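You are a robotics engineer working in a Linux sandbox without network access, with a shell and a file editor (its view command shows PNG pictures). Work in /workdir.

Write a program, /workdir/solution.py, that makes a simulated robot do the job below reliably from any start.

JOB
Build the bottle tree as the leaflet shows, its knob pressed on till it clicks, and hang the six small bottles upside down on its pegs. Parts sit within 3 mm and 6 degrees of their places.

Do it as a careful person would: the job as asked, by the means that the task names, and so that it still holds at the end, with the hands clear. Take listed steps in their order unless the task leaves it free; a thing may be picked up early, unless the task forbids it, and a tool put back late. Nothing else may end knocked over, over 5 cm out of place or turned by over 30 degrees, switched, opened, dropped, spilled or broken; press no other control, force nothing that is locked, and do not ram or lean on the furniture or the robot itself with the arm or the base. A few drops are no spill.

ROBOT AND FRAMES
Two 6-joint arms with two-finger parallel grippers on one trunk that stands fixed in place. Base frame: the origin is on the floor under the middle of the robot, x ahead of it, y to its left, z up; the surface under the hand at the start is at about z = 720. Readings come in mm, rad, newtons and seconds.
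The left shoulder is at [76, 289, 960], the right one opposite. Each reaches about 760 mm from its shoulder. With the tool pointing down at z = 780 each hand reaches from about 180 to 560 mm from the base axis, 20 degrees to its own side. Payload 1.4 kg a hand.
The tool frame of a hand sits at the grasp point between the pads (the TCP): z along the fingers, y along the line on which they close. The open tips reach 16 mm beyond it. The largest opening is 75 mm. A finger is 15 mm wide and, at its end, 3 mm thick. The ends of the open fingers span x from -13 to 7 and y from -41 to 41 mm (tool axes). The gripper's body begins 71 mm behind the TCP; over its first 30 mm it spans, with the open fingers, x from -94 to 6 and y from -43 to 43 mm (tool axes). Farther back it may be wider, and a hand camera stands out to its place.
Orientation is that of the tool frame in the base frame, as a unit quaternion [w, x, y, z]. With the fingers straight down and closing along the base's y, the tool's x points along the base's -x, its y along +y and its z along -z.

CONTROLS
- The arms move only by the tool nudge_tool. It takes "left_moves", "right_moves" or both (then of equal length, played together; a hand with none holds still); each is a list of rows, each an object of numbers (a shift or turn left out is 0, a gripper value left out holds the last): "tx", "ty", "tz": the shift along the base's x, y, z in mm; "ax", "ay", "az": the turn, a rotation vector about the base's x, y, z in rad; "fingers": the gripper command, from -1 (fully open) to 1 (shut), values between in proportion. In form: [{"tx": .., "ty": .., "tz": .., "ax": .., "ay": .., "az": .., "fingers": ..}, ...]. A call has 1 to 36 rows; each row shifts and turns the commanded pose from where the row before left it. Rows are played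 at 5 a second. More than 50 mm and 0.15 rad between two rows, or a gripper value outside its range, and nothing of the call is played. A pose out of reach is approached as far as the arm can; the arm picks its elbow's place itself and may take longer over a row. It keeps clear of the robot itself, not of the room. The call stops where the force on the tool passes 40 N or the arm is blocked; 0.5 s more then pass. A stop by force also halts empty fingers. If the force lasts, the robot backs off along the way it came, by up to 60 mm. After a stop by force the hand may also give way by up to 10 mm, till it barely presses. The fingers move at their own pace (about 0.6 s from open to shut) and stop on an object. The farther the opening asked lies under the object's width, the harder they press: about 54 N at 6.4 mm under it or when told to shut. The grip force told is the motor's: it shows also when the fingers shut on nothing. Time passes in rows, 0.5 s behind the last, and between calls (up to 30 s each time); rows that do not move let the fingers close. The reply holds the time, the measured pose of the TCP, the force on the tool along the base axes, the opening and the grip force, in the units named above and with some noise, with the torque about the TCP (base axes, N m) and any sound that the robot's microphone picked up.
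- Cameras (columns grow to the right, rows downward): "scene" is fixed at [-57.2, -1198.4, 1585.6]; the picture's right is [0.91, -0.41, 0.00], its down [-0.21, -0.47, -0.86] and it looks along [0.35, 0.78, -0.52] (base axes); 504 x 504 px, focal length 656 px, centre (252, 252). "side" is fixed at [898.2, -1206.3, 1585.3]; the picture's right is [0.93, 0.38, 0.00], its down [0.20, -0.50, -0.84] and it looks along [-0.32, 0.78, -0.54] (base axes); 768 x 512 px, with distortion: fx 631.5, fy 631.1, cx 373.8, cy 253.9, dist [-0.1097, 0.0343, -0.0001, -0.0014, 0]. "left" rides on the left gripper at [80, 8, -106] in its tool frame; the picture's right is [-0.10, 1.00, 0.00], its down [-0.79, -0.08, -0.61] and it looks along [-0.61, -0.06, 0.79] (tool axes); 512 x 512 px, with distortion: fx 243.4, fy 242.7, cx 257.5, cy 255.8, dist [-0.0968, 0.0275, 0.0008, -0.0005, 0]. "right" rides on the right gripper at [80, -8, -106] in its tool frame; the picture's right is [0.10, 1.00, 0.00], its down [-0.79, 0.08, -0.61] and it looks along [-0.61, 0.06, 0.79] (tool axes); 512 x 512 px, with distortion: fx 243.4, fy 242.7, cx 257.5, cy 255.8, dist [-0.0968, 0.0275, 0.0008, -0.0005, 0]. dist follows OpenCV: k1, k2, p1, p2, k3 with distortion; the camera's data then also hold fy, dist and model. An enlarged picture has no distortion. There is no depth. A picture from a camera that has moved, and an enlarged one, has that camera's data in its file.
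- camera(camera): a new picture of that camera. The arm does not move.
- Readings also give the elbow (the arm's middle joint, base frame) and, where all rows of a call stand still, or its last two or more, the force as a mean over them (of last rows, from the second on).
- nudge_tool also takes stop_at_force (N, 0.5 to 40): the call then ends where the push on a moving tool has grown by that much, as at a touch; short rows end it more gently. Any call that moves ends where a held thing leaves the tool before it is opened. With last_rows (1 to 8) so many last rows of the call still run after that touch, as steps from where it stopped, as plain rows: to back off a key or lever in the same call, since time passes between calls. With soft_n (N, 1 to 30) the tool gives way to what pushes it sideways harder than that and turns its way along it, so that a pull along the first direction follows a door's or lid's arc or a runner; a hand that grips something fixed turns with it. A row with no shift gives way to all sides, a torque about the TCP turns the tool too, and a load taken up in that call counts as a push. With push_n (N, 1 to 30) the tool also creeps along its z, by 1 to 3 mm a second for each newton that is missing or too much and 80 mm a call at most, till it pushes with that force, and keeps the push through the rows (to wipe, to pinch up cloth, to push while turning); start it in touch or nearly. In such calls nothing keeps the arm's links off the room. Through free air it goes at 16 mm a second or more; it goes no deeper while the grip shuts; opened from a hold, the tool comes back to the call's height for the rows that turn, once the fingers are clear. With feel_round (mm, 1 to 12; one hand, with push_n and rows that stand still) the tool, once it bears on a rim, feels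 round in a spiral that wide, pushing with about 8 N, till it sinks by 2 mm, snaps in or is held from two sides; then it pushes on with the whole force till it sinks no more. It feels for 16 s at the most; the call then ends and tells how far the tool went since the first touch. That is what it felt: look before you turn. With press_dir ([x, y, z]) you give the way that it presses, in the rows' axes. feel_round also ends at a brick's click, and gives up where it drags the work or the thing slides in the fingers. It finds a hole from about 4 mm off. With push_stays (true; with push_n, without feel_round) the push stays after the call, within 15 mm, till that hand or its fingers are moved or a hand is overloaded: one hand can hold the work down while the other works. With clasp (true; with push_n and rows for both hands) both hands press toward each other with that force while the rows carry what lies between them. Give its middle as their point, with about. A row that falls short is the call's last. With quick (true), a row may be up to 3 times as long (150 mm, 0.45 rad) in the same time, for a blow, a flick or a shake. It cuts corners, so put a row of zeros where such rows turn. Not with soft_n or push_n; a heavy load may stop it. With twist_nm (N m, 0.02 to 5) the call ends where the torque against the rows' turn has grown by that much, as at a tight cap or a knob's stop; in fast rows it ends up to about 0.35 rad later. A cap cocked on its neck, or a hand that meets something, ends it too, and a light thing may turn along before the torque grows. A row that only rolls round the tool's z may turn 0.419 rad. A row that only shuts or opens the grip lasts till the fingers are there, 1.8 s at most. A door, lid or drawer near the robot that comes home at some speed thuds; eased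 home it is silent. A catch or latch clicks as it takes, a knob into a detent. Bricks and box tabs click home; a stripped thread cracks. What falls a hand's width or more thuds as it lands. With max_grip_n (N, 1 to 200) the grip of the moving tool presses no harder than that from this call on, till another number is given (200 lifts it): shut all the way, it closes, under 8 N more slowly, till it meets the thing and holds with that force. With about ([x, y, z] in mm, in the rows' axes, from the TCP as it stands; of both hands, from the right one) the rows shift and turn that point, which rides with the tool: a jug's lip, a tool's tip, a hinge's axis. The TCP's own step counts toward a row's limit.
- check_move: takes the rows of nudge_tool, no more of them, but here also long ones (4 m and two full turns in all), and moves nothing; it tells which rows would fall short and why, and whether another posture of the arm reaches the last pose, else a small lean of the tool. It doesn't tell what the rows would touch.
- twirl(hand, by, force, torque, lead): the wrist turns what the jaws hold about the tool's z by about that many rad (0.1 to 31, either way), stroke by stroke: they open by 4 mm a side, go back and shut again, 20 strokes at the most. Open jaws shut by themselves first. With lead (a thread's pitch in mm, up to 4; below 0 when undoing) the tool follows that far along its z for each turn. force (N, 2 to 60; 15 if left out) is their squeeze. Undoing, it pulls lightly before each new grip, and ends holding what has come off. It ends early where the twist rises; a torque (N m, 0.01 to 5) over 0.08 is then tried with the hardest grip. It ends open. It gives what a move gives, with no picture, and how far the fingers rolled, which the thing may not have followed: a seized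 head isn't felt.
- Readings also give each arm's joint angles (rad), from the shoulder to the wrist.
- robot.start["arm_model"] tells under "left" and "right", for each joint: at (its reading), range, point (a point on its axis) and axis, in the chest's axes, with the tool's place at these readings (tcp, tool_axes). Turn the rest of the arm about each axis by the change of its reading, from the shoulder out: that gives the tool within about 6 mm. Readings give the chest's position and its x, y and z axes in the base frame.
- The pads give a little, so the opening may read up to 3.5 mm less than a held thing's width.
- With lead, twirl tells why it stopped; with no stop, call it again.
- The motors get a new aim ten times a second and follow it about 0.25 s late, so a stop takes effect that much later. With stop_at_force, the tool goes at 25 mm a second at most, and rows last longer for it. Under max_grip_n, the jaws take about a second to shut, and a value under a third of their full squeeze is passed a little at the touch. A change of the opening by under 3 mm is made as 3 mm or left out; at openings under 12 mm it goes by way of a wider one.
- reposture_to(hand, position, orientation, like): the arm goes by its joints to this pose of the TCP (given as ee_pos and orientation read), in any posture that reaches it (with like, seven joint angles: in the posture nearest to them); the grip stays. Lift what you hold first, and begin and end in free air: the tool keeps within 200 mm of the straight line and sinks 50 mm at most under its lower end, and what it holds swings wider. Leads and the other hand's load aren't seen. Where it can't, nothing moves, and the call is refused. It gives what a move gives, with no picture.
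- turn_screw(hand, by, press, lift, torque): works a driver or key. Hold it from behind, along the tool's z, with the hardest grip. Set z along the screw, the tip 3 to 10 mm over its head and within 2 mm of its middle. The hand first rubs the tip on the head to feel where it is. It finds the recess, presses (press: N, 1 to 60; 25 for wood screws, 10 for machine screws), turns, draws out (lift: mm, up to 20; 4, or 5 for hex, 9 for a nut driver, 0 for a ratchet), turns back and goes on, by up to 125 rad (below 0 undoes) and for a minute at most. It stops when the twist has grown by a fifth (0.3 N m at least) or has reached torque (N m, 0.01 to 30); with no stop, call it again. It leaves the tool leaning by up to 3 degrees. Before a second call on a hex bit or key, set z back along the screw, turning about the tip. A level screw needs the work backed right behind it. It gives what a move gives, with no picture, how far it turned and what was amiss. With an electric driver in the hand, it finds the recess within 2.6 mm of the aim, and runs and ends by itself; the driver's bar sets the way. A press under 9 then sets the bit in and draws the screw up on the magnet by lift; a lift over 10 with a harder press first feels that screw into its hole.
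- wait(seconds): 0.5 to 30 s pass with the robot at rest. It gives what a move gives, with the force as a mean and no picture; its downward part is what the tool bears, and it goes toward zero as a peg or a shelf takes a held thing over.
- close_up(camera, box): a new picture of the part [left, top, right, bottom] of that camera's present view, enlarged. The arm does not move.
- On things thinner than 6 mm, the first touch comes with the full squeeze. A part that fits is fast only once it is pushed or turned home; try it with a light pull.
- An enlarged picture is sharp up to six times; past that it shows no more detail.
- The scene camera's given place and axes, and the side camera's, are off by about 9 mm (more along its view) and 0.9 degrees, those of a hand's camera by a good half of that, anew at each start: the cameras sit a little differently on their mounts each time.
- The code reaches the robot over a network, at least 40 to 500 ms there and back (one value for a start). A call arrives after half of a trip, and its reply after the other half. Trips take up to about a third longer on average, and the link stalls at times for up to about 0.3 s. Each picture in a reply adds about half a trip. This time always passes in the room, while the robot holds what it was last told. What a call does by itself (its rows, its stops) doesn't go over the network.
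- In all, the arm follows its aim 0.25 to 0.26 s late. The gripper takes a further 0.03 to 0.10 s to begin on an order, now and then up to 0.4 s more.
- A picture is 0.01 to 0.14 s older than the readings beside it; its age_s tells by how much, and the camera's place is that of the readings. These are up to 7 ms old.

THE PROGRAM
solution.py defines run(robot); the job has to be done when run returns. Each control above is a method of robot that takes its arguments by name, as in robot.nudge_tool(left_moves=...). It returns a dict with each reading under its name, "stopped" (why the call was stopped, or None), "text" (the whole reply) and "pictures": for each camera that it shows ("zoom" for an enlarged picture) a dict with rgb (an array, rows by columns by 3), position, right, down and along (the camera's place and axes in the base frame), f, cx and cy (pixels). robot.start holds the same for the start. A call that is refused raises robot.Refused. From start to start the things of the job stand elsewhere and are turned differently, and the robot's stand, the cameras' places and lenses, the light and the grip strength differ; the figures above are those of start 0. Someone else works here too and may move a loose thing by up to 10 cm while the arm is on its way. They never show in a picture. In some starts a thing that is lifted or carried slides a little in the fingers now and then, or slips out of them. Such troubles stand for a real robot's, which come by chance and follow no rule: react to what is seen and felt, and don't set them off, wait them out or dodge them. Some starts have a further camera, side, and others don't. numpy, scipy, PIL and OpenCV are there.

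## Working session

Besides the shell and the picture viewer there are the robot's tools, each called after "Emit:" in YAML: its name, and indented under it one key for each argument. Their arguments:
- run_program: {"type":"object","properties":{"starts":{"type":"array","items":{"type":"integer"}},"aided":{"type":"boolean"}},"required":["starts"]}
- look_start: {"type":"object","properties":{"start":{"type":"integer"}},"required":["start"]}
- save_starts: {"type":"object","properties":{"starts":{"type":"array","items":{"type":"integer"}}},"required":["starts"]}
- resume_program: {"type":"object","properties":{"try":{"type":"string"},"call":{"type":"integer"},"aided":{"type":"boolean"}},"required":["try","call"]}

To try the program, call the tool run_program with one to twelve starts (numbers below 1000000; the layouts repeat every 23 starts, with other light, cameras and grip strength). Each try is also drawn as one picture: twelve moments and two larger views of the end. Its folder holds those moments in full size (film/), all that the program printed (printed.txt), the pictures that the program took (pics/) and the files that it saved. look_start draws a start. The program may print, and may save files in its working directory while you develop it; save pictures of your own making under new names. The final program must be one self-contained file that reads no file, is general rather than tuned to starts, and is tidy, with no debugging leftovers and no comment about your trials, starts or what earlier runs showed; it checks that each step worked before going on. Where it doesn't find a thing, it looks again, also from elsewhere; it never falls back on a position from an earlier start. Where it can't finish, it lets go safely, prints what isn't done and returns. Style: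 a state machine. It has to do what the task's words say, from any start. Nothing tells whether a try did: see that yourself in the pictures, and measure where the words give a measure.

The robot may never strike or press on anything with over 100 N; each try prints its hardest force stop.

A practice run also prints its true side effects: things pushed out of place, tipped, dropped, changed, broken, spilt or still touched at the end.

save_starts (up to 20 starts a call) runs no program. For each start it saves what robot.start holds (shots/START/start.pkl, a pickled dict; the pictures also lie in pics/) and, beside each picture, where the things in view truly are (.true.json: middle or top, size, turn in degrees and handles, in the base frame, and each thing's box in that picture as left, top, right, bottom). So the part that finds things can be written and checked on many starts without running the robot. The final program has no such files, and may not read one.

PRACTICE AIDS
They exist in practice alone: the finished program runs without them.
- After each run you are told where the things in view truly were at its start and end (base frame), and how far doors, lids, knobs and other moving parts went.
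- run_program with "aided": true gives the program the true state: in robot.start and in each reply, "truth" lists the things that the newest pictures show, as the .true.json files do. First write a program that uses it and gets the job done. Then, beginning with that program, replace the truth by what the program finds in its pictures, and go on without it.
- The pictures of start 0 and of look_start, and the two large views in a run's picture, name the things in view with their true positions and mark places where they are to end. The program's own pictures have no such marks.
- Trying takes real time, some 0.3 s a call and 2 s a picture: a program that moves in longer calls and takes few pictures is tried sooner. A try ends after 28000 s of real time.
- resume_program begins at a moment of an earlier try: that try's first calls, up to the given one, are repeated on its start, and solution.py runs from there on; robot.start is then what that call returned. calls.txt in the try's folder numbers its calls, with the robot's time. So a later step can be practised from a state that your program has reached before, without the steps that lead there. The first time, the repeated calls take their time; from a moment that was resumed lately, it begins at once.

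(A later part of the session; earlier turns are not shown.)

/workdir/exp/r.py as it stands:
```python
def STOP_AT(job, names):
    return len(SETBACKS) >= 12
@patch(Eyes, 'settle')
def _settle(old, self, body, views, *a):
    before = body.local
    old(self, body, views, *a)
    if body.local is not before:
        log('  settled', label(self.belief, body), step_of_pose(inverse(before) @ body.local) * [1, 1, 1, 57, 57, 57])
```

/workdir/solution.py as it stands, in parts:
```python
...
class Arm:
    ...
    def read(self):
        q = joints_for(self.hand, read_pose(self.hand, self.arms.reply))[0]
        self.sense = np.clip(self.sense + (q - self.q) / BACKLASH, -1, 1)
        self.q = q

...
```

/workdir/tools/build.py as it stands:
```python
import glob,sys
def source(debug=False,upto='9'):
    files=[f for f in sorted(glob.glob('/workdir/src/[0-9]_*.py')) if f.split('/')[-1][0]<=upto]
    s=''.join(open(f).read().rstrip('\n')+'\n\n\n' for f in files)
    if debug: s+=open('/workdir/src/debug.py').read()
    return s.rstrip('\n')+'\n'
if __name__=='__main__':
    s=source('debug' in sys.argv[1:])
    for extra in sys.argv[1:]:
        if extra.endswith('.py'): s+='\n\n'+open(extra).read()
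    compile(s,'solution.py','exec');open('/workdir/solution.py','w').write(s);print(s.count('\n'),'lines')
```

```bash
cd /workdir && cat src/5_eyes.py
```

```text
HAND_CAMERA_DOUBT = spread(2.5, 2.5, 6.5, 0.007, 0.007, 0.005)
FIXED_CAMERA_DOUBT = spread(5, 5, 12, 0.012, 0.012, 0.01)
NEST_DOUBT = spread(0.3, 0.3, 0.3, 0.005, 0.005, 0.001)
GOOD_FIT, FAIR_FIT, POOR_FIT, NO_FIT = 0.7, 0.55, 0.45, 0.3
NO_TRIAL = (0, None, [])
LOW, WORK_MIDDLE, WORK_HALF = 45.0, (490, 0, TABLE), (190, 520, 1)
HIDEOUTS = {(TIER, FOOT): [*(spin(2, np.arange(7) * 52 * DEG)[:, :3, 0] * 80 + TRAY_FLOOR * UP), COLUMN_TOP * UP],
            (KNOB, TIER): [TIER_TOP * UP], (KNOB, HOLDER): [(-33, 0, 38), (33, 0, 38)],
            (PEG, HOLDER): [(-33, 0, 38), (33, 0, 38)]}


def table_doubt(shape, T, across, yaw):
    """Doubt about a thing that rests on the table at T, in its own frame."""
    upright = T[2, 2] > 0.99
    give = (0.2, 0.001) if upright else (2.0, 0.06)
    to_body = adjoint(pose(T[:3, :3].T, shape.middle * (0, 0, 1)))
    turn = yaw if shape.period or not upright else 0.001
    return to_body @ spread(across, across, give[0], give[1], give[1], turn) @ to_body.T


def grip_doubt(part, slide, turn):
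    """Doubt about a part between the pads, in its own frame: it can slide and turn in their plane."""
    to_part = adjoint(inverse(part.local))
    return to_part @ spread(slide, slide / 12, slide, turn / 12, turn, turn / 12) @ to_part.T


def is_hung(body):
    """Hung bottles show through one another, so they make poor landmarks."""
    return body.shape is BOTTLE and isinstance(body.parent, Body)


def has_colour(shape, share):
    """Thin pegs blur into what is behind them, and the white knob looks grey in a shadow."""
    return share > {PEG: -1, KNOB: 0.15}.get(shape, 0.4)


class Eyes:
    """Takes pictures and keeps the belief in line with them."""

    def __init__(self, robot, arms):
        self.robot, self.arms, self.belief = robot, arms, arms.belief
        self.cameras, self.mounts, self.wide = {}, {}, {}
        for name, picture in robot.start['pictures'].items():
            if name in SIDE:
                self.mounts[name] = inverse(read_pose(name, robot.start)) @ picture_pose(picture)
                self.cameras[name] = self.belief.add(None, self.mounts[name], HAND_CAMERA_DOUBT, name)
            else:
                self.cameras[name] = self.belief.add(None, picture_pose(picture), FIXED_CAMERA_DOUBT)
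            self.wide[name] = View(name, picture, arms.postures())
        self.fixed = [name for name in self.cameras if name not in SIDE]

    def view_of(self, name, picture):
        postures = self.arms.postures()
        if name in SIDE:
            q = joints_for(name, picture_pose(picture) @ inverse(self.mounts[name]))[0]
            postures[name] = replace(postures[name], q=q)
        return View(name, picture, postures, self.wide[name].grey)

    def picture(self, name):
        return self.view_of(name, self.robot.camera(camera=name)['pictures'][name])

    def close_up(self, name, points, margin):
        """An enlarged picture of the points and so many mm around them; None if they are not in view."""
        wide = self.wide[name]
        seen = carry(inverse(self.belief.pose(self.cameras[name])), np.atleast_2d(points))
        seen = seen[wide.shows(seen)]
        if not len(seen):
            return None
        pixels = wide.pixels(seen)
        half = np.ptp(pixels, axis=0).max() / 2 + margin * wide.focal[0] / norm(seen).min()
        half = np.clip(half, wide.size[1] / 12, wide.size[1] / 2 - 2)
        middle = np.clip((pixels.min(0) + pixels.max(0)) / 2, half + 1, wide.size - half - 1)
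        box = [int(edge) for edge in np.r_[middle - half, middle + half]]
        return self.view_of(name, self.robot.close_up(camera=name, box=box)['pictures']['zoom'])

    def blockers(self, view, without=None):
        belief = self.belief
        found = [(body.shape, belief.pose(body)) for body in belief.things() if body is not without]
        for hand, tool in belief.tools.items():
            half = view.postures[hand].opening / 2
            found += [(FINGERS[side], tool @ shift(y=side * half)) for side in (-1, 1)] + [(PALM, tool)]
            camera = PALM_BALLS[PALM_BALLS[:, 0] > (200 if hand == view.camera else 0)]
            found.append((Balls(arm_balls(hand, belief.joints[hand], camera)), HERE))
        back = inverse(belief.pose(self.cameras[view.camera]))
        return [(shape, back @ T) for shape, T in found]

    def sight(self, view, body):
        """The view, where it should show a thing, and what may hide that."""
        self.belief.visit(view.postures)
        return view, self.belief.relation(self.cameras[view.camera], body)[0], self.blockers(view, body)

    def match_body(self, view, body, extra=0):
        _, T, blockers = self.sight(view, body)
        return match(view, body.shape, T, self.belief.doubt(self.cameras[view.camera], body) + extra, blockers)

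    def take_in(self, view, body, fit):
        self.belief.fuse(self.cameras[view.camera], body, fit.T, fit.information, fit.pull)

    def match_fingers(self, view):
        """The open fingers in a hand's own picture tell how its camera sits."""
        camera = self.cameras[view.camera]
        fit = match(view, OPEN_FINGERS, inverse(camera.local), self.belief.doubt(camera, view.camera), [])
        if fit and fit.quality > GOOD_FIT:
            self.belief.fuse(camera, view.camera, fit.T, fit.information, fit.pull)

    def wander(self, body):
        """How a thing may have moved a little without the robot's knowing."""
        if body.parent is None:
            return table_doubt(body.shape, body.local, 9, 0.08)
        return grip_doubt(body, 6, 0.1) if body.parent in SIDE else spread(0.5, 0.5, 8, 0.015, 0.015, 0.015)

    def observe(self, view, bodies, restless=()):
        """Corrects the belief by a picture; tells for each body that is in view whether it was there.

        A restless body that does not fit where it is believed to be is sought around that place.
        Whether it has moved or the camera is off is left for other cameras to tell.
        """
        result = {}
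        for body in bodies if view else ():
            fit = self.match_body(view, body)
            if fit is None:
                continue
            if body in restless and (fit.quality < 0.85 or fit.surprise > 16):
                moved = self.match_body(view, body, self.wander(body))
                if moved and moved.quality > POOR_FIT + 0.15 and (
                        moved.quality - fit.quality + 0.006 * (fit.surprise - moved.surprise) > 0.12):
                    self.belief.loosen(body, self.wander(body))
                    if view.camera in SIDE:
                        self.belief.slacken(view.camera)
                    fit = moved
            if fit.quality > POOR_FIT and fit.surprise < 45:
                self.take_in(view, body, fit)
                body.misses = 0
            elif fit.weight > 25 and (fit.quality < NO_FIT or body.shape is not PEG):
                body.misses += 1
            result[body] = fit
        self.arms.report()
        return result

    def look(self, camera, *bodies):
        """A whole picture, in which the loose things and these may have moved."""
        things = [body for body in self.belief.things() if body in bodies or not is_hung(body)]
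        restless = [body for body in things if body.parent is None or (body in bodies and body.parent not in SIDE)]
        return self.observe(self.picture(camera), things, restless)

    def look_closely(self, camera, body, margin, bodies):
        ends = carry(self.belief.pose(body), [(0, 0, 0), 2 * body.shape.middle * UP])
        return self.observe(self.close_up(camera, ends, margin), bodies)

    def all_round(self):
        return [self.picture(camera) for camera in self.cameras]

    def drop_blind(self, views):
        """A fixed camera that shows none of the known things has something in its way."""
        for view in [view for view in views if view.camera in self.fixed]:
            qualities = [fit.quality for body in self.belief.things() if (fit := self.match_body(view, body))]
            if len(qualities) > 3 and max(qualities) < NO_FIT:
                self.fixed.remove(view.camera)
                del self.cameras[view.camera]
        self.arms.report()

    def unexplained(self, view, colour):
        """The view's pose, and a mask of its pixels that show neither the robot nor a known thing.

        What is low and of another colour does not count, since a part can lie on it.
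        """
        self.belief.visit(view.postures)
        T, blockers = self.belief.pose(self.cameras[view.camera]), self.blockers(view)
        columns, rows = view.size // 4
        rays = view.rays((np.mgrid[:rows, :columns].reshape(2, -1).T[:, ::-1] + 0.5) * view.size / (columns, rows) - 0.5)
        low = rays * (TABLE + LOW - T[2, 3]) / np.minimum(rays @ T[2, :3], -0.01)[:, None]
        free = ~(hidden(low, blockers) | hidden(5000 * rays, coloured(blockers, colour))).reshape(rows, columns)
        free = cv2.resize(free.astype(np.float32), tuple(int(side) for side in view.size))
        return view, T, cv2.erode(free, np.ones((3, 3)))

    def is_free(self, shape, T, but, share):
        """Whether the known things leave room there for that share of the shape's thickness."""
        others = [carry_solids(self.belief.pose(body), body.shape.solids)
                  for body in self.belief.things() if body is not but]
        middles, halves = shape.solids[:, :3], shape.solids[:, 3:6] * shape.solids[:, 8:]
        core = carry(T, np.vstack([middles - 0.7 * halves, middles, middles + 0.7 * halves]))
        return not others or distances(core, np.vstack(others)).min() > share * shape.solids[:, 6].min()

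    def best_yaw(self, shape, fits):
        """The turn about z that explains the fitted views best."""
        yaws = np.arange(-shape.period / 2, shape.period / 2, 5 * DEG)
        scores = np.zeros(len(yaws))
        for view, fit, blockers in fits:
            outlines = [Outline(view, shape, fit.T @ spin(2, yaw), blockers) for yaw in yaws]
            scores += [line.count and line.scores(np.zeros((1, 6)), 1)[0] * fit.weight for line in outlines]
        return yaws[scores.argmax()]

    def fits(self, body, views):
        return [(view, fit, self.blockers(view, body)) for view in views if (fit := self.match_body(view, body))]

    @staticmethod
    def agreement(fits):
        """Quality and colour of the fits in several views, taken together."""
        weights = np.array([min(fit.weight, 60) for _, fit, _ in fits] + [8])
        return weights @ ([(fit.quality, fit.colour) for _, fit, _ in fits] + [(0, 0)]) / weights.sum()

    def settle(self, body, views, boldness=1):
        """If two or more views agree that a thing is a little way off, believes it to be there."""
        before, doubt = body.local, self.wander(body)
        quality = self.agreement(fits := self.fits(body, views))[0]
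        if len(fits) > 1 and min(fit.quality - fit.surprise / 200 for _, fit, _ in fits) < 0.8:
            self.shuffle(body, views, doubt * boldness ** 2)
            fits = self.fits(body, views)
            if self.agreement(fits)[0] > quality + 0.05 and sum(fit.quality > FAIR_FIT for _, fit, _ in fits) > 1:
                self.belief.loosen(body, doubt / 16)
            else:
                body.local = before
        self.arms.report()

    def shuffle(self, body, views, doubt):
        """Moves a thing, within the doubt, to where it fits all the views best."""
        sights = [self.sight(view, body) for view in views]
        body.local = body.local @ pose_of_step(search_widely(body.shape, doubt, sights))

    def confirm(self, body, views, lenient):
        """Whether the views show a thing about where it is believed to be; None if they cannot see there."""
        for boldness in (1, 3) if body.parent in SIDE else (1,):
            self.settle(body, views, boldness)
        quality, colour = self.agreement(fits := self.fits(body, views))
        if body.shape is BOTTLE and body.parent:
            seen = any(fit.quality > (FAIR_FIT if lenient else GOOD_FIT) and fit.colour > 0.2 for _, fit, _ in fits)
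        else:
            faint = lenient or (body.shape is PEG and body.parent)
            seen = quality > (NO_FIT if faint else POOR_FIT) and has_colour(body.shape, colour + 0.1)
        for view in views if seen and not is_hung(body) else ():
            self.observe(view, [body])
        self.arms.report()
        return seen if fits else None

    def find(self, body, views, nests, may_lie):
        """Seeks a thing in what the views show besides the known things.

        nests: places for it in other things; may_lie: whether it can have fallen.
        """
        belief = self.belief
        riders = [rider for rider in belief.riders(body) if rider is not body]
        before = body.parent, body.local, body.known
        for absent in (body, *riders):
            absent.known = False
        best = NO_TRIAL
        for trial in self.trials(body, views, nests, may_lie):
            best = max(best, trial, key=lambda option: option[0])
            if best[0] > GOOD_FIT - 0.05:
                break
        found = best[0] > FAIR_FIT
        if found:
            belief.put(body, *best[1])
            for view in best[2]:
                self.observe(view, [body])
        else:
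            belief.put(body, *before[:2], NEST_DOUBT)
            body.known = before[2]
        for rider in riders:
            rider.known = True
        if riders and found:
            self.settle_turn(body, riders, views)
        self.arms.report()
        return found

    def trials(self, body, views, nests, may_lie):
        """Tries the nests, then where the thing may stand, then in close-ups where it may lie."""
        shape = body.shape
        evidence = [self.unexplained(view, shape.colour) for view in views]
        for parent, local in nests:
            yield self.try_place(body, parent, local, NEST_DOUBT, views)
        for _, T in scan(evidence, shape, HERE)[:8]:
            T = shift(z=self.floor_at(T[:3, 3])) @ T
            yield self.try_place(body, None, T, table_doubt(shape, T, 12 if shape is FOOT else 5, 0.1), views)
        if may_lie:
            for hand in SIDE:
                self.look(hand)
            for spot in self.spots(shape, evidence):
                yield self.try_spot(body, spot)

    def floor_at(self, point):
        return TRAY_FLOOR * any(norm((foot.local[:3, 3] - point)[:2]) < TRAY for foot in self.belief.things(FOOT))

    def spots(self, shape, evidence):
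        """Where a fallen part may be: where its colour shows, where it would not show, or on top of things."""
        peaks = [(score, np.r_[carry(T, shape.middle * UP)[:2], TABLE])
                 for rest in shape.falls for score, T in scan(evidence, shape, rest)]
        spots = []
        for _, spot in sorted(peaks, key=lambda peak: -peak[0] * (1 + (np.abs(peak[1] - WORK_MIDDLE) < WORK_HALF).all())):
            if len(spots) < 5 and all(norm(spot - other) > TUMBLE_REACH for other in spots):
                spots.append(spot)
        for thing in self.belief.things():
            spots += [carry(self.belief.pose(thing), place) for place in HIDEOUTS.get((shape, thing.shape), ())]
        return spots

    def try_spot(self, body, spot):
        shape, belief = body.shape, self.belief
        self.arms.report()
        views = [view for camera in self.cameras if (view := self.close_up(camera, spot + 20 * UP, shape.radius + 50))]
        poses = tumble(shape, spot, [(view, belief.pose(self.cameras[view.camera])) for view in views])
        to_middle = adjoint(shift(z=shape.middle[2]))
        doubt = to_middle @ spread(4, 4, 4, 0.16, 0.16, 0.16 if shape.period else 0.001) @ to_middle.T
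        trials = [NO_TRIAL]
        for T in [T for T in poses[:80] if self.is_free(shape, T, None, 0)][:8]:
            belief.put(body, None, T, doubt)
            self.shuffle(body, views, doubt)
            trials.append(self.try_place(body, None, body.local, doubt / 6, views))
        return max(trials, key=lambda trial: trial[0])

    def try_place(self, body, parent, local, doubt, views):
        """How well a thing fits about there, the place at which it does, and the views, best first."""
        shape, upright = body.shape, local[2, 2] > 0.99
        body.known = False
        if not self.is_free(shape, self.belief.pose(parent) @ local, parent, 0.7 if upright else 0.3):
            return NO_TRIAL
        self.belief.put(body, parent, local, doubt)
        fits = sorted(self.fits(body, views), key=lambda entry: -entry[1].quality * min(entry[1].weight, 60))
        quality, colour = self.agreement(fits)
        body.known = False
        if quality > FAIR_FIT and shape in (FOOT, TIER) and upright:
            local = local @ spin(2, self.best_yaw(shape, fits))
        if not upright:
            witnesses = sum(fit.quality > FAIR_FIT and fit.weight > 25 for _, fit, _ in fits)
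            quality = quality * (witnesses > 1) - 0.1 * (shape is PEG) - sum(fit.surprise for _, fit, _ in fits) / 2000
        return quality * has_colour(shape, colour), (parent, local, doubt), [view for view, _, _ in fits]

    def settle_turn(self, body, riders, views):
        """Of the turns in which a thing looks the same, takes the one that fits what it carries."""
        start, scores = body.local, {}
        for turn in np.arange(0, 2 * np.pi - 0.01, body.shape.period):
            body.local = start @ spin(2, turn)
            scores[turn] = sum(self.agreement(self.fits(rider, views))[0] for rider in riders)
        T = start @ spin(2, max(scores, key=scores.get))
        self.belief.put(body, None, T, table_doubt(body.shape, T, 3, 0.03))
        for view in views:
            self.observe(view, [body])
```

```bash
cd /workdir && for s in shots/*; do ls $s/pics | grep -c "side.png" ; done | sort | uniq -c; for r in runs/02[1-5]*; do echo -n "$(ls $r/pics 2>/dev/null | grep -c side) "; done; echo; cat src/debug.py | head -150; df -h . | tail -1
```

```text
     40 1
42 26 46 50 44 12 34 18 4 4 4 44 4 4 4 4 64 6 20 4 18 16 16 18 24 14 28 18 18 16 42 14 64 20 34 12 14 6 12 18 16 12 24 22 
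# ------------------------------------------------------------------------ development only
import os, pickle, time, traceback, sys
np.set_printoptions(precision=1, suppress=True, linewidth=200)
_G = globals()
_LOG = [None]
OVERLAYS = True
RESUME = None
STOP_AT = None


def log(*a):
    if _LOG[0] is None:
        _LOG[0] = open('log.txt', 'w')
    print(*a, file=_LOG[0], flush=True)


def _named():
    names = {k: v for k, v in _G.items() if isinstance(v, (type, Shape))}
    for s, k in KINDS.items():
        names['kind:' + s.name] = k
        for use in ('fallen', 'fitting', 'standing'):
            for i, hold in enumerate(getattr(k, use)):
                names[f'hold:{s.name}:{use}:{i}'] = hold
    return names


def save_job(job, path):
    ids = {id(v): k for k, v in _named().items()}
    ids[id(job.arms.robot)] = 'robot'

    class P(pickle.Pickler):
        def persistent_id(self, o):
            return ids.get(id(o))
    with open(path, 'wb') as f:
        P(f, 4).dump(job)


def load_job(path, robot):
    names = {**_named(), 'robot': robot}

    class U(pickle.Unpickler):
        def persistent_load(self, k):
            return names[k]
    job = U(open(path, 'rb')).load()
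    B = job.belief
    if len(B.errors['left']) == 24:
        for k, h in enumerate(SIDE):
            at = 26 * k + 18
            B.errors[h] = np.insert(B.errors[h], [18, 18], 0)
            B.cov = np.insert(np.insert(B.cov, [at, at], 0, 0), [at, at], 0, 1)
            B.slots[h] = slice(26 * k, 26 * k + 26)
        for b in B.bodies:
            b.slot = slice(b.slot.start + 4, b.slot.stop + 4)
        B.visit(B.postures)
    return job



Arm.droop_here, Job.unchecked, Job.barred = np.zeros(6), False, None
Planner.failed, Planner.came_by = [], {hand: np.zeros((0, 6)) for hand in SIDE}
STANDARD = ('t:', 'left', 'right', 'chest', 'truth')


class Tap:
    def __init__(self, robot, first=0):
        self._r, self.start, self.Refused, self.n = robot, robot.start, robot.Refused, first
        self.replies, self.truth, self.last = {0: robot.start}, {}, robot.start

    def __getattr__(self, name):
        f = getattr(self._r, name)

        def call(**kw):
            self.n += 1
            try:
                reply = f(**kw)
            except self.Refused as e:
                log(f'  #{self.n} {name} REFUSED {e}')
                self.replies[self.n] = ('refused', str(e))
                raise
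            self.replies[self.n] = {**reply, 'call': (name, kw), 'pictures': {
                k: {a: b for a, b in p.items() if a != 'rgb'} for k, p in reply.get('pictures', {}).items()}}
            if 'left_ee_pos' in reply:
                self.last = reply
                hands = [h for h in SIDE if h + '_moves' in kw or kw.get('hand') == h] or list(SIDE)
                extra = [l[:170] for l in reply['text'].split('\n') if l.strip() and not l.startswith(STANDARD)]
                log(f'  #{self.n} t{reply["t"]:.0f} {name[:5]}', *[
                    f'{h[0]}{len(kw.get(h + "_moves", ()))} p{np.array(reply[h + "_ee_pos"])} F{np.array(reply[h + "_wrist_force"])}'
                    f' w{reply[h + "_gripper_width"]} g{reply[h + "_grip_force"]}' for h in hands], *extra)
            elif reply.get('truth'):
                self.truth = reply['truth']
            return reply
        return call


def overlay(eyes, view, k=1.0, bodies=None):
    B = eyes.belief
    B.visit(view.postures)
    im = cv2.resize(np.ascontiguousarray(view.rgb[..., ::-1]), None, fx=k, fy=k, interpolation=cv2.INTER_CUBIC)
    for b in bodies or B.things():
        o = Outline(view, b.shape, B.relation(eyes.cameras[view.camera], b)[0], eyes.blockers(view, b))
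        for p, pl in zip(o.pixels, o.plain):
            cv2.circle(im, tuple(int(v) for v in ((p + .5) * k - .5) * 16), 11, (0, 255, 255) if pl else (255, 255, 0), -1, cv2.LINE_AA, 4)
    return im


def label(B, b):
    return b.shape.name.split()[-1][:4] + str([x for x in B.bodies if x.shape is b.shape].index(b))


TRUE_NAMES = {'bottle tree foot': FOOT, 'upper tier': TIER, 'top knob': KNOB, 'peg holder': HOLDER,
              'small sauce bottle': BOTTLE, 'draining peg': PEG}


def truth_error(tap, B, b):
    c = carry(B.pose(b), b.shape.middle * UP)
    near = [t for t in tap.truth or () if TRUE_NAMES.get(t['name']) is b.shape]
    if not near:
        return ''
    e = min((c - t['centre'] for t in near), key=norm)
    return 'e(%.0f,%.0f,%.0f)' % tuple(e)


def patch(cls, name):
    def deco(f):
        old = getattr(cls, name)
        setattr(cls, name, lambda *a, **k: f(old, *a, **k))
    return deco


@patch(Eyes, 'observe')
def _observe(old, self, view, bodies, *a, **k):
    B = self.belief
    before = {b: B.pose(b) for b in bodies}
    result = old(self, view, bodies, *a, **k)
    if view is not None and (len(bodies) > 1 or not view.lens.any() and view.focal[0] != self.wide[view.camera].focal[0]):
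        n = self.robot.n
        log(f'  #{n} look {view.camera} f{view.focal[0]:.0f}', *[
            f'{label(B, b)}:q{f.quality:.2f}' + (f's{f.surprise:.0f}' if f.surprise > 8 else '')
            + (f'd{d:.0f}' if (d := norm(carry(B.pose(b), b.shape.middle) - carry(before[b], b.shape.middle))) > 1.5 else '')
            + (truth_error(self.robot, B, b) if b.parent in SIDE or b.shape is FOOT else '')
            for b, f in result.items()])
        if OVERLAYS:
            os.makedirs('ov', exist_ok=True)
            cv2.imwrite(f'ov/{n:03d}.jpg', overlay(self, view, bodies=bodies), [cv2.IMWRITE_JPEG_QUALITY, 92])
    return result


@patch(Eyes, 'find')
def _find(old, self, body, *a, **k):
    ok = old(self, body, *a, **k)
/dev/vda        252G   31G   51G  38% /
```

```bash
cd /workdir && cp -r src tmp/src_026 && python tools/build.py debug exp/r.py && python -c "import ast;ast.parse(open('solution.py').read())" && wc -l solution.py
```

```text
2915 lines
2915 solution.py
```

Emit:
run_program:
  starts: [213,248,235,233,238,232,240,230]

```text
start 213: the program ran to its end; ended at 937 s after 628 calls; force stops 0; side effects: none; picture: runs/026_start213/film.png
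truly, at the start (base frame, mm): bottle tree foot middle [501.0, 58.0, 785.0], turned 87.0 degrees; upper tier middle [581.0, 341.0, 768.0], turned -8.0 degrees; draining peg middle [399.0, 347.0, 785.0], turned -71.0 degrees; small sauce bottle middle [497.0, -144.0, 800.0], turned -127.0 degrees; draining peg middle [447.0, 363.0, 785.0], turned -71.0 degrees; small sauce bottle middle [510.0, -298.0, 800.0], turned -24.0 degrees; draining peg middle [415.0, 300.0, 785.0], turned -71.0 degrees; small sauce bottle middle [691.0, -73.0, 800.0], turned 151.0 degrees; draining peg middle [463.0, 316.0, 785.0], turned -71.0 degrees; small sauce bottle middle [522.0, -405.0, 800.0], turned 79.0 degrees; draining peg middle [431.0, 252.0, 785.0], turned -71.0 degrees; small sauce bottle middle [420.0, -413.0, 800.0], turned -111.0 degrees; draining peg middle [479.0, 268.0, 785.0], turned -71.0 degrees; small sauce bottle middle [684.0, -288.0, 800.0], turned 50.0 degrees; top knob middle [494.0, 512.0, 738.0], turned -105.0 degrees; peg holder middle [439.0, 308.0, 740.0], turned -71.0 degrees
truly, at the end (base frame, mm): bottle tree foot middle [493.0, 38.0, 785.0], turned -22.0 degrees; upper tier middle [500.0, 29.0, 878.0], turned -142.0 degrees; small sauce bottle middle [596.0, 52.0, 853.0], turned -83.0 degrees; small sauce bottle middle [391.0, 23.0, 955.0], turned 144.0 degrees; small sauce bottle middle [454.0, -58.0, 853.0], turned 141.0 degrees; small sauce bottle middle [558.0, -43.0, 955.0], turned -31.0 degrees; small sauce bottle middle [530.0, 131.0, 957.0], turned 115.0 degrees; small sauce bottle middle [429.0, 119.0, 853.0], turned 24.0 degrees; top knob middle [493.0, 38.0, 933.0], turned 84.0 degrees; peg holder middle [440.0, 308.0, 740.0],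 turned -71.0 degrees
The bottle tree is built and the six bottles hang on it.
calls 628 t 937 cpu 75 {'survey': 1, 'turn': 4, 'fetch': 14, 'enter': 14, 'regrip': 0, 'put_down': 0, 'check': 14} []

start 248: the program ran to its end; ended at 1261 s after 700 calls; force stops 0; side effects: none; picture: runs/026_start248/film.png
truly, at the start (base frame, mm): bottle tree foot middle [564.0, -50.0, 785.0], turned -3.0 degrees; upper tier middle [597.0, 182.0, 768.0], turned 172.0 degrees; draining peg middle [433.0, 251.0, 785.0], turned -83.0 degrees; small sauce bottle middle [439.0, -232.0, 800.0], turned -125.0 degrees; draining peg middle [483.0, 257.0, 785.0], turned -83.0 degrees; small sauce bottle middle [759.0, -233.0, 800.0], turned 55.0 degrees; draining peg middle [439.0, 201.0, 785.0], turned -83.0 degrees; small sauce bottle middle [484.0, -467.0, 800.0], turned -77.0 degrees; draining peg middle [489.0, 207.0, 785.0], turned -83.0 degrees; small sauce bottle middle [553.0, -326.0, 800.0], turned -30.0 degrees; draining peg middle [445.0, 151.0, 785.0], turned -83.0 degrees; small sauce bottle middle [708.0, -420.0, 800.0], turned 175.0 degrees; draining peg middle [495.0, 157.0, 785.0], turned -83.0 degrees; small sauce bottle middle [391.0, -432.0, 800.0], turned 82.0 degrees; top knob middle [608.0, 446.0, 738.0], turned -33.0 degrees; peg holder middle [464.0, 204.0, 740.0], turned -83.0 degrees
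truly, at the end (base frame, mm): bottle tree foot middle [493.0, -39.0, 785.0], turned -137.0 degrees; upper tier middle [496.0, -28.0, 878.0], turned -17.0 degrees; small sauce bottle middle [463.0, -137.0, 853.0], turned -33.0 degrees; small sauce bottle middle [595.0, -15.0, 853.0], turned 97.0 degrees; small sauce bottle middle [564.0, -114.0, 955.0], turned 148.0 degrees; small sauce bottle middle [423.0, 37.0, 853.0], turned 101.0 degrees; small sauce bottle middle [393.0, -63.0, 956.0], turned -103.0 degrees; small sauce bottle middle [523.0, 60.0, 955.0], turned -39.0 degrees; top knob middle [493.0, -39.0, 933.0], turned 146.0 degrees; peg holder middle [465.0, 204.0, 740.0], turned -83.0 degrees
The bottle tree is built and the six bottles hang on it.
calls 700 t 1258 cpu 73 {'survey': 1, 'turn': 7, 'fetch': 14, 'enter': 14, 'regrip': 0, 'put_down': 0, 'check': 14} []

start 235: the program ran to its end; ended at 997 s after 759 calls; force stops 0; side effects: none; picture: runs/026_start235/film.png
truly, at the start (base frame, mm): bottle tree foot middle [427.0, 4.0, 785.0], turned -105.0 degrees; upper tier middle [523.0, 480.0, 768.0], turned -37.0 degrees; draining peg middle [465.0, 330.0, 785.0], turned -94.0 degrees; small sauce bottle middle [756.0, 5.0, 800.0], turned -163.0 degrees; draining peg middle [515.0, 327.0, 785.0], turned -94.0 degrees; small sauce bottle middle [572.0, -244.0, 800.0], turned 0.0 degrees; draining peg middle [462.0, 280.0, 785.0], turned -94.0 degrees; small sauce bottle middle [697.0, -210.0, 800.0], turned 130.0 degrees; draining peg middle [512.0, 277.0, 785.0], turned -94.0 degrees; small sauce bottle middle [441.0, -259.0, 800.0], turned 14.0 degrees; draining peg middle [459.0, 230.0, 785.0], turned -94.0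 degrees; small sauce bottle middle [685.0, -420.0, 800.0], turned -83.0 degrees; draining peg middle [509.0, 227.0, 785.0], turned -94.0 degrees; small sauce bottle middle [545.0, -389.0, 800.0], turned -107.0 degrees; top knob middle [398.0, 482.0, 738.0], turned -113.0 degrees; peg holder middle [487.0, 278.0, 740.0], turned -94.0 degrees
truly, at the end (base frame, mm): bottle tree foot middle [425.0, -12.0, 785.0], turned 90.0 degrees; upper tier middle [414.0, -13.0, 878.0], turned 90.0 degrees; small sauce bottle middle [475.0, 77.0, 956.0], turned 138.0 degrees; small sauce bottle middle [528.0, -12.0, 853.0], turned -65.0 degrees; small sauce bottle middle [373.0, -102.0, 853.0], turned 123.0 degrees; small sauce bottle middle [372.0, 77.0, 853.0], turned 1.0 degrees; small sauce bottle middle [477.0, -102.0, 955.0], turned 98.0 degrees; small sauce bottle middle [321.0, -14.0, 955.0], turned -129.0 degrees; top knob middle [425.0, -13.0, 933.0], turned 7.0 degrees; peg holder middle [486.0, 278.0, 740.0], turned -93.0 degrees
The bottle tree is built and the six bottles hang on it.
calls 759 t 996 cpu 91 {'survey': 1, 'turn': 3, 'fetch': 15, 'enter': 14, 'regrip': 0, 'put_down': 1, 'check': 14} []

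start 233: the program ran to its end; ended at 995 s after 766 calls; force stops 0; side effects: none; picture: runs/026_start233/film.png
truly, at the start (base frame, mm): bottle tree foot middle [486.0, -38.0, 785.0], turned -76.0 degrees; upper tier middle [511.0, 234.0, 768.0], turned 91.0 degrees; draining peg middle [314.0, 294.0, 785.0], turned -74.0 degrees; small sauce bottle middle [689.0, -48.0, 800.0], turned 110.0 degrees; draining peg middle [363.0, 308.0, 785.0], turned -74.0 degrees; small sauce bottle middle [514.0, -353.0, 800.0], turned -100.0 degrees; draining peg middle [328.0, 246.0, 785.0], turned -74.0 degrees; small sauce bottle middle [445.0, -242.0, 800.0], turned -170.0 degrees; draining peg middle [376.0, 260.0, 785.0], turned -74.0 degrees; small sauce bottle middle [606.0, -252.0, 800.0], turned 68.0 degrees; draining peg middle [341.0, 198.0, 785.0], turned -74.0 degrees; small sauce bottle middle [702.0, -352.0, 800.0], turned 122.0 degrees; draining peg middle [390.0, 211.0, 785.0], turned -74.0 degrees; small sauce bottle middle [573.0, -487.0, 800.0], turned 158.0 degrees; top knob middle [537.0, 425.0, 738.0], turned -136.0 degrees; peg holder middle [352.0, 253.0, 740.0], turned -74.0 degrees
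truly, at the end (base frame, mm): bottle tree foot middle [479.0, -43.0, 785.0], turned 98.0 degrees; upper tier middle [485.0, -51.0, 878.0], turned -141.0 degrees; small sauce bottle middle [440.0, -139.0, 853.0], turned 115.0 degrees; small sauce bottle middle [543.0, -123.0, 956.0], turned 143.0 degrees; small sauce bottle middle [581.0, -28.0, 853.0], turned -100.0 degrees; small sauce bottle middle [414.0, 38.0, 853.0], turned 50.0 degrees; small sauce bottle middle [376.0, -58.0, 955.0], turned -60.0 degrees; small sauce bottle middle [517.0, 53.0, 956.0], turned 138.0 degrees; top knob middle [478.0, -43.0, 933.0], turned -8.0 degrees; peg holder middle [352.0, 252.0, 740.0], turned -75.0 degrees
The bottle tree is built and the six bottles hang on it.
calls 766 t 994 cpu 90 {'survey': 1, 'turn': 4, 'fetch': 14, 'enter': 14, 'regrip': 0, 'put_down': 0, 'check': 14} []

start 238: the program ran to its end; ended at 1017 s after 788 calls; force stops 0; side effects: none; picture: runs/026_start238/film.png
truly, at the start (base frame, mm): bottle tree foot middle [537.0, -128.0, 785.0], turned -93.0 degrees; upper tier middle [613.0, 333.0, 768.0], turned 11.0 degrees; draining peg middle [448.0, 193.0, 785.0], turned -121.0 degrees; small sauce bottle middle [498.0, -357.0, 800.0], turned 171.0 degrees; draining peg middle [491.0, 167.0, 785.0], turned -121.0 degrees; small sauce bottle middle [488.0, -513.0, 800.0], turned 96.0 degrees; draining peg middle [423.0, 150.0, 785.0], turned -121.0 degrees; small sauce bottle middle [412.0, -607.0, 800.0], turned -74.0 degrees; draining peg middle [466.0, 124.0, 785.0], turned -121.0 degrees; small sauce bottle middle [650.0, -345.0, 800.0], turned 139.0 degrees; draining peg middle [397.0, 107.0, 785.0], turned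 -121.0 degrees; small sauce bottle middle [592.0, -573.0, 800.0], turned 115.0 degrees; draining peg middle [440.0, 81.0, 785.0], turned -121.0 degrees; small sauce bottle middle [398.0, -507.0, 800.0], turned 71.0 degrees; top knob middle [601.0, 116.0, 738.0], turned -1.0 degrees; peg holder middle [444.0, 137.0, 740.0], turned -121.0 degrees
truly, at the end (base frame, mm): bottle tree foot middle [528.0, -102.0, 785.0], turned 107.0 degrees; upper tier middle [536.0, -109.0, 878.0], turned -134.0 degrees; small sauce bottle middle [627.0, -71.0, 853.0], turned -57.0 degrees; small sauce bottle middle [452.0, -32.0, 853.0], turned 163.0 degrees; small sauce bottle middle [429.0, -130.0, 956.0], turned -28.0 degrees; small sauce bottle middle [506.0, -203.0, 853.0], turned -15.0 degrees; small sauce bottle middle [554.0, -2.0, 955.0], turned 179.0 degrees; small sauce bottle middle [602.0, -174.0, 955.0], turned 171.0 degrees; top knob middle [528.0, -102.0, 933.0], turned -134.0 degrees; peg holder middle [445.0, 136.0, 740.0], turned -121.0 degrees
The bottle tree is built and the six bottles hang on it.
calls 788 t 1017 cpu 83 {'survey': 1, 'turn': 5, 'fetch': 14, 'enter': 14, 'regrip': 0, 'put_down': 0, 'check': 14} []

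start 232: the program ran to its end; ended at 1147 s after 724 calls; force stops 0; side effects: none; picture: runs/026_start232/film.png
truly, at the start (base frame, mm): bottle tree foot middle [586.0, -46.0, 785.0], turned 168.0 degrees; upper tier middle [365.0, -33.0, 768.0], turned 102.0 degrees; draining peg middle [472.0, 308.0, 785.0], turned -103.0 degrees; small sauce bottle middle [484.0, -313.0, 800.0], turned 109.0 degrees; draining peg middle [521.0, 297.0, 785.0], turned -103.0 degrees; small sauce bottle middle [456.0, -589.0, 800.0], turned 156.0 degrees; draining peg middle [460.0, 260.0, 785.0], turned -103.0 degrees; small sauce bottle middle [685.0, -328.0, 800.0], turned 96.0 degrees; draining peg middle [509.0, 248.0, 785.0], turned -103.0 degrees; small sauce bottle middle [624.0, -432.0, 800.0], turned 141.0 degrees; draining peg middle [449.0, 211.0, 785.0], turned -103.0 degrees; small sauce bottle middle [493.0, -415.0, 800.0], turned -84.0 degrees; draining peg middle [497.0, 199.0, 785.0], turned -103.0 degrees; small sauce bottle middle [365.0, -470.0, 800.0], turned -11.0 degrees; top knob middle [665.0, 277.0, 738.0], turned -75.0 degrees; peg holder middle [485.0, 254.0, 740.0], turned -103.0 degrees
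truly, at the end (base frame, mm): bottle tree foot middle [515.0, -15.0, 785.0], turned -112.0 degrees; upper tier middle [506.0, -22.0, 878.0], turned 127.0 degrees; small sauce bottle middle [596.0, 49.0, 853.0], turned 125.0 degrees; small sauce bottle middle [432.0, -77.0, 956.0], turned 143.0 degrees; small sauce bottle middle [530.0, -118.0, 853.0], turned 141.0 degrees; small sauce bottle middle [419.0, 22.0, 853.0], turned 87.0 degrees; small sauce bottle middle [503.0, 87.0, 955.0], turned 4.0 degrees; small sauce bottle middle [610.0, -56.0, 955.0], turned -77.0 degrees; top knob middle [515.0, -15.0, 933.0], turned 8.0 degrees; peg holder middle [485.0, 254.0, 740.0], turned -103.0 degrees
The bottle tree is built and the six bottles hang on it.
calls 724 t 1146 cpu 78 {'survey': 1, 'turn': 7, 'fetch': 14, 'enter': 14, 'regrip': 0, 'put_down': 0, 'check': 14} []

start 240: the program ran to its end; ended at 1054 s after 730 calls; force stops 0; side effects: none; picture: runs/026_start240/film.png
truly, at the start (base frame, mm): bottle tree foot middle [447.0, -109.0, 785.0], turned -5.0 degrees; upper tier middle [612.0, 94.0, 768.0], turned 158.0 degrees; draining peg middle [423.0, 208.0, 785.0], turned -74.0 degrees; small sauce bottle middle [332.0, -421.0, 800.0], turned -155.0 degrees; draining peg middle [471.0, 223.0, 785.0], turned -74.0 degrees; small sauce bottle middle [435.0, -519.0, 800.0], turned 71.0 degrees; draining peg middle [437.0, 161.0, 785.0], turned -74.0 degrees; small sauce bottle middle [285.0, -648.0, 800.0], turned -85.0 degrees; draining peg middle [485.0, 175.0, 785.0], turned -74.0 degrees; small sauce bottle middle [312.0, -511.0, 800.0], turned 21.0 degrees; draining peg middle [451.0, 113.0, 785.0], turned -74.0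 degrees; small sauce bottle middle [451.0, -398.0, 800.0], turned -144.0 degrees; draining peg middle [499.0, 127.0, 785.0], turned -74.0 degrees; small sauce bottle middle [648.0, -364.0, 800.0], turned -145.0 degrees; top knob middle [608.0, 216.0, 738.0], turned -112.0 degrees; peg holder middle [461.0, 168.0, 740.0], turned -74.0 degrees
truly, at the end (base frame, mm): bottle tree foot middle [461.0, -140.0, 785.0], turned -24.0 degrees; upper tier middle [450.0, -141.0, 878.0], turned 98.0 degrees; small sauce bottle middle [420.0, -234.0, 853.0], turned -103.0 degrees; small sauce bottle middle [525.0, -221.0, 956.0], turned 113.0 degrees; small sauce bottle middle [499.0, -43.0, 955.0], turned 21.0 degrees; small sauce bottle middle [359.0, -155.0, 956.0], turned 66.0 degrees; small sauce bottle middle [564.0, -129.0, 853.0], turned 117.0 degrees; small sauce bottle middle [400.0, -56.0, 853.0], turned 81.0 degrees; top knob middle [461.0, -140.0, 933.0], turned -148.0 degrees; peg holder middle [461.0, 167.0, 740.0], turned -74.0 degrees
The bottle tree is built and the six bottles hang on it.
calls 730 t 1053 cpu 81 {'survey': 1, 'turn': 5, 'fetch': 14, 'enter': 14, 'regrip': 0, 'put_down': 0, 'check': 14} []

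start 230: the program ran to its end; ended at 905 s after 690 calls; force stops 0; side effects: none; picture: runs/026_start230/film.png
truly, at the start (base frame, mm): bottle tree foot middle [429.0, -71.0, 785.0], turned -94.0 degrees; upper tier middle [678.0, 439.0, 768.0], turned 0.0 degrees; draining peg middle [327.0, 248.0, 785.0], turned -89.0 degrees; small sauce bottle middle [641.0, -126.0, 800.0], turned 43.0 degrees; draining peg middle [377.0, 249.0, 785.0], turned -89.0 degrees; small sauce bottle middle [473.0, -391.0, 800.0], turned 170.0 degrees; draining peg middle [328.0, 198.0, 785.0], turned -89.0 degrees; small sauce bottle middle [674.0, -347.0, 800.0], turned 139.0 degrees; draining peg middle [378.0, 199.0, 785.0], turned -89.0 degrees; small sauce bottle middle [395.0, -287.0, 800.0], turned 154.0 degrees; draining peg middle [329.0, 148.0, 785.0], turned -89.0 degrees; small sauce bottle middle [489.0, -278.0, 800.0], turned -141.0 degrees; draining peg middle [379.0, 149.0, 785.0], turned -89.0 degrees; small sauce bottle middle [618.0, -531.0, 800.0], turned 17.0 degrees; top knob middle [648.0, 152.0, 738.0], turned 50.0 degrees; peg holder middle [353.0, 199.0, 740.0], turned -89.0 degrees
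truly, at the end (base frame, mm): bottle tree foot middle [428.0, -35.0, 785.0], turned 127.0 degrees; upper tier middle [419.0, -42.0, 878.0], turned 128.0 degrees; small sauce bottle middle [511.0, 27.0, 853.0], turned -175.0 degrees; small sauce bottle middle [416.0, 67.0, 956.0], turned -55.0 degrees; small sauce bottle middle [524.0, -74.0, 955.0], turned 81.0 degrees; small sauce bottle middle [333.0, 6.0, 853.0], turned 38.0 degrees; small sauce bottle middle [440.0, -138.0, 853.0], turned -42.0 degrees; small sauce bottle middle [348.0, -98.0, 957.0], turned 170.0 degrees; top knob middle [428.0, -35.0, 933.0], turned -122.0 degrees; peg holder middle [351.0, 198.0, 740.0], turned -91.0 degrees
The bottle tree is built and the six bottles hang on it.
calls 690 t 904 cpu 76 {'survey': 1, 'turn': 4, 'fetch': 14, 'enter': 14, 'regrip': 0, 'put_down': 0, 'check': 14} []
```

```bash
cd /workdir; for r in runs/026_*; do echo "--- $r"; grep -n -i "setback\|REFUSED\|thud\|crash\|drop" $r/log.txt | cut -c1-160 | head -12; done
```

```text
--- runs/026_start213
--- runs/026_start230
--- runs/026_start232
--- runs/026_start233
--- runs/026_start235
--- runs/026_start238
--- runs/026_start240
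--- runs/026_start248
```

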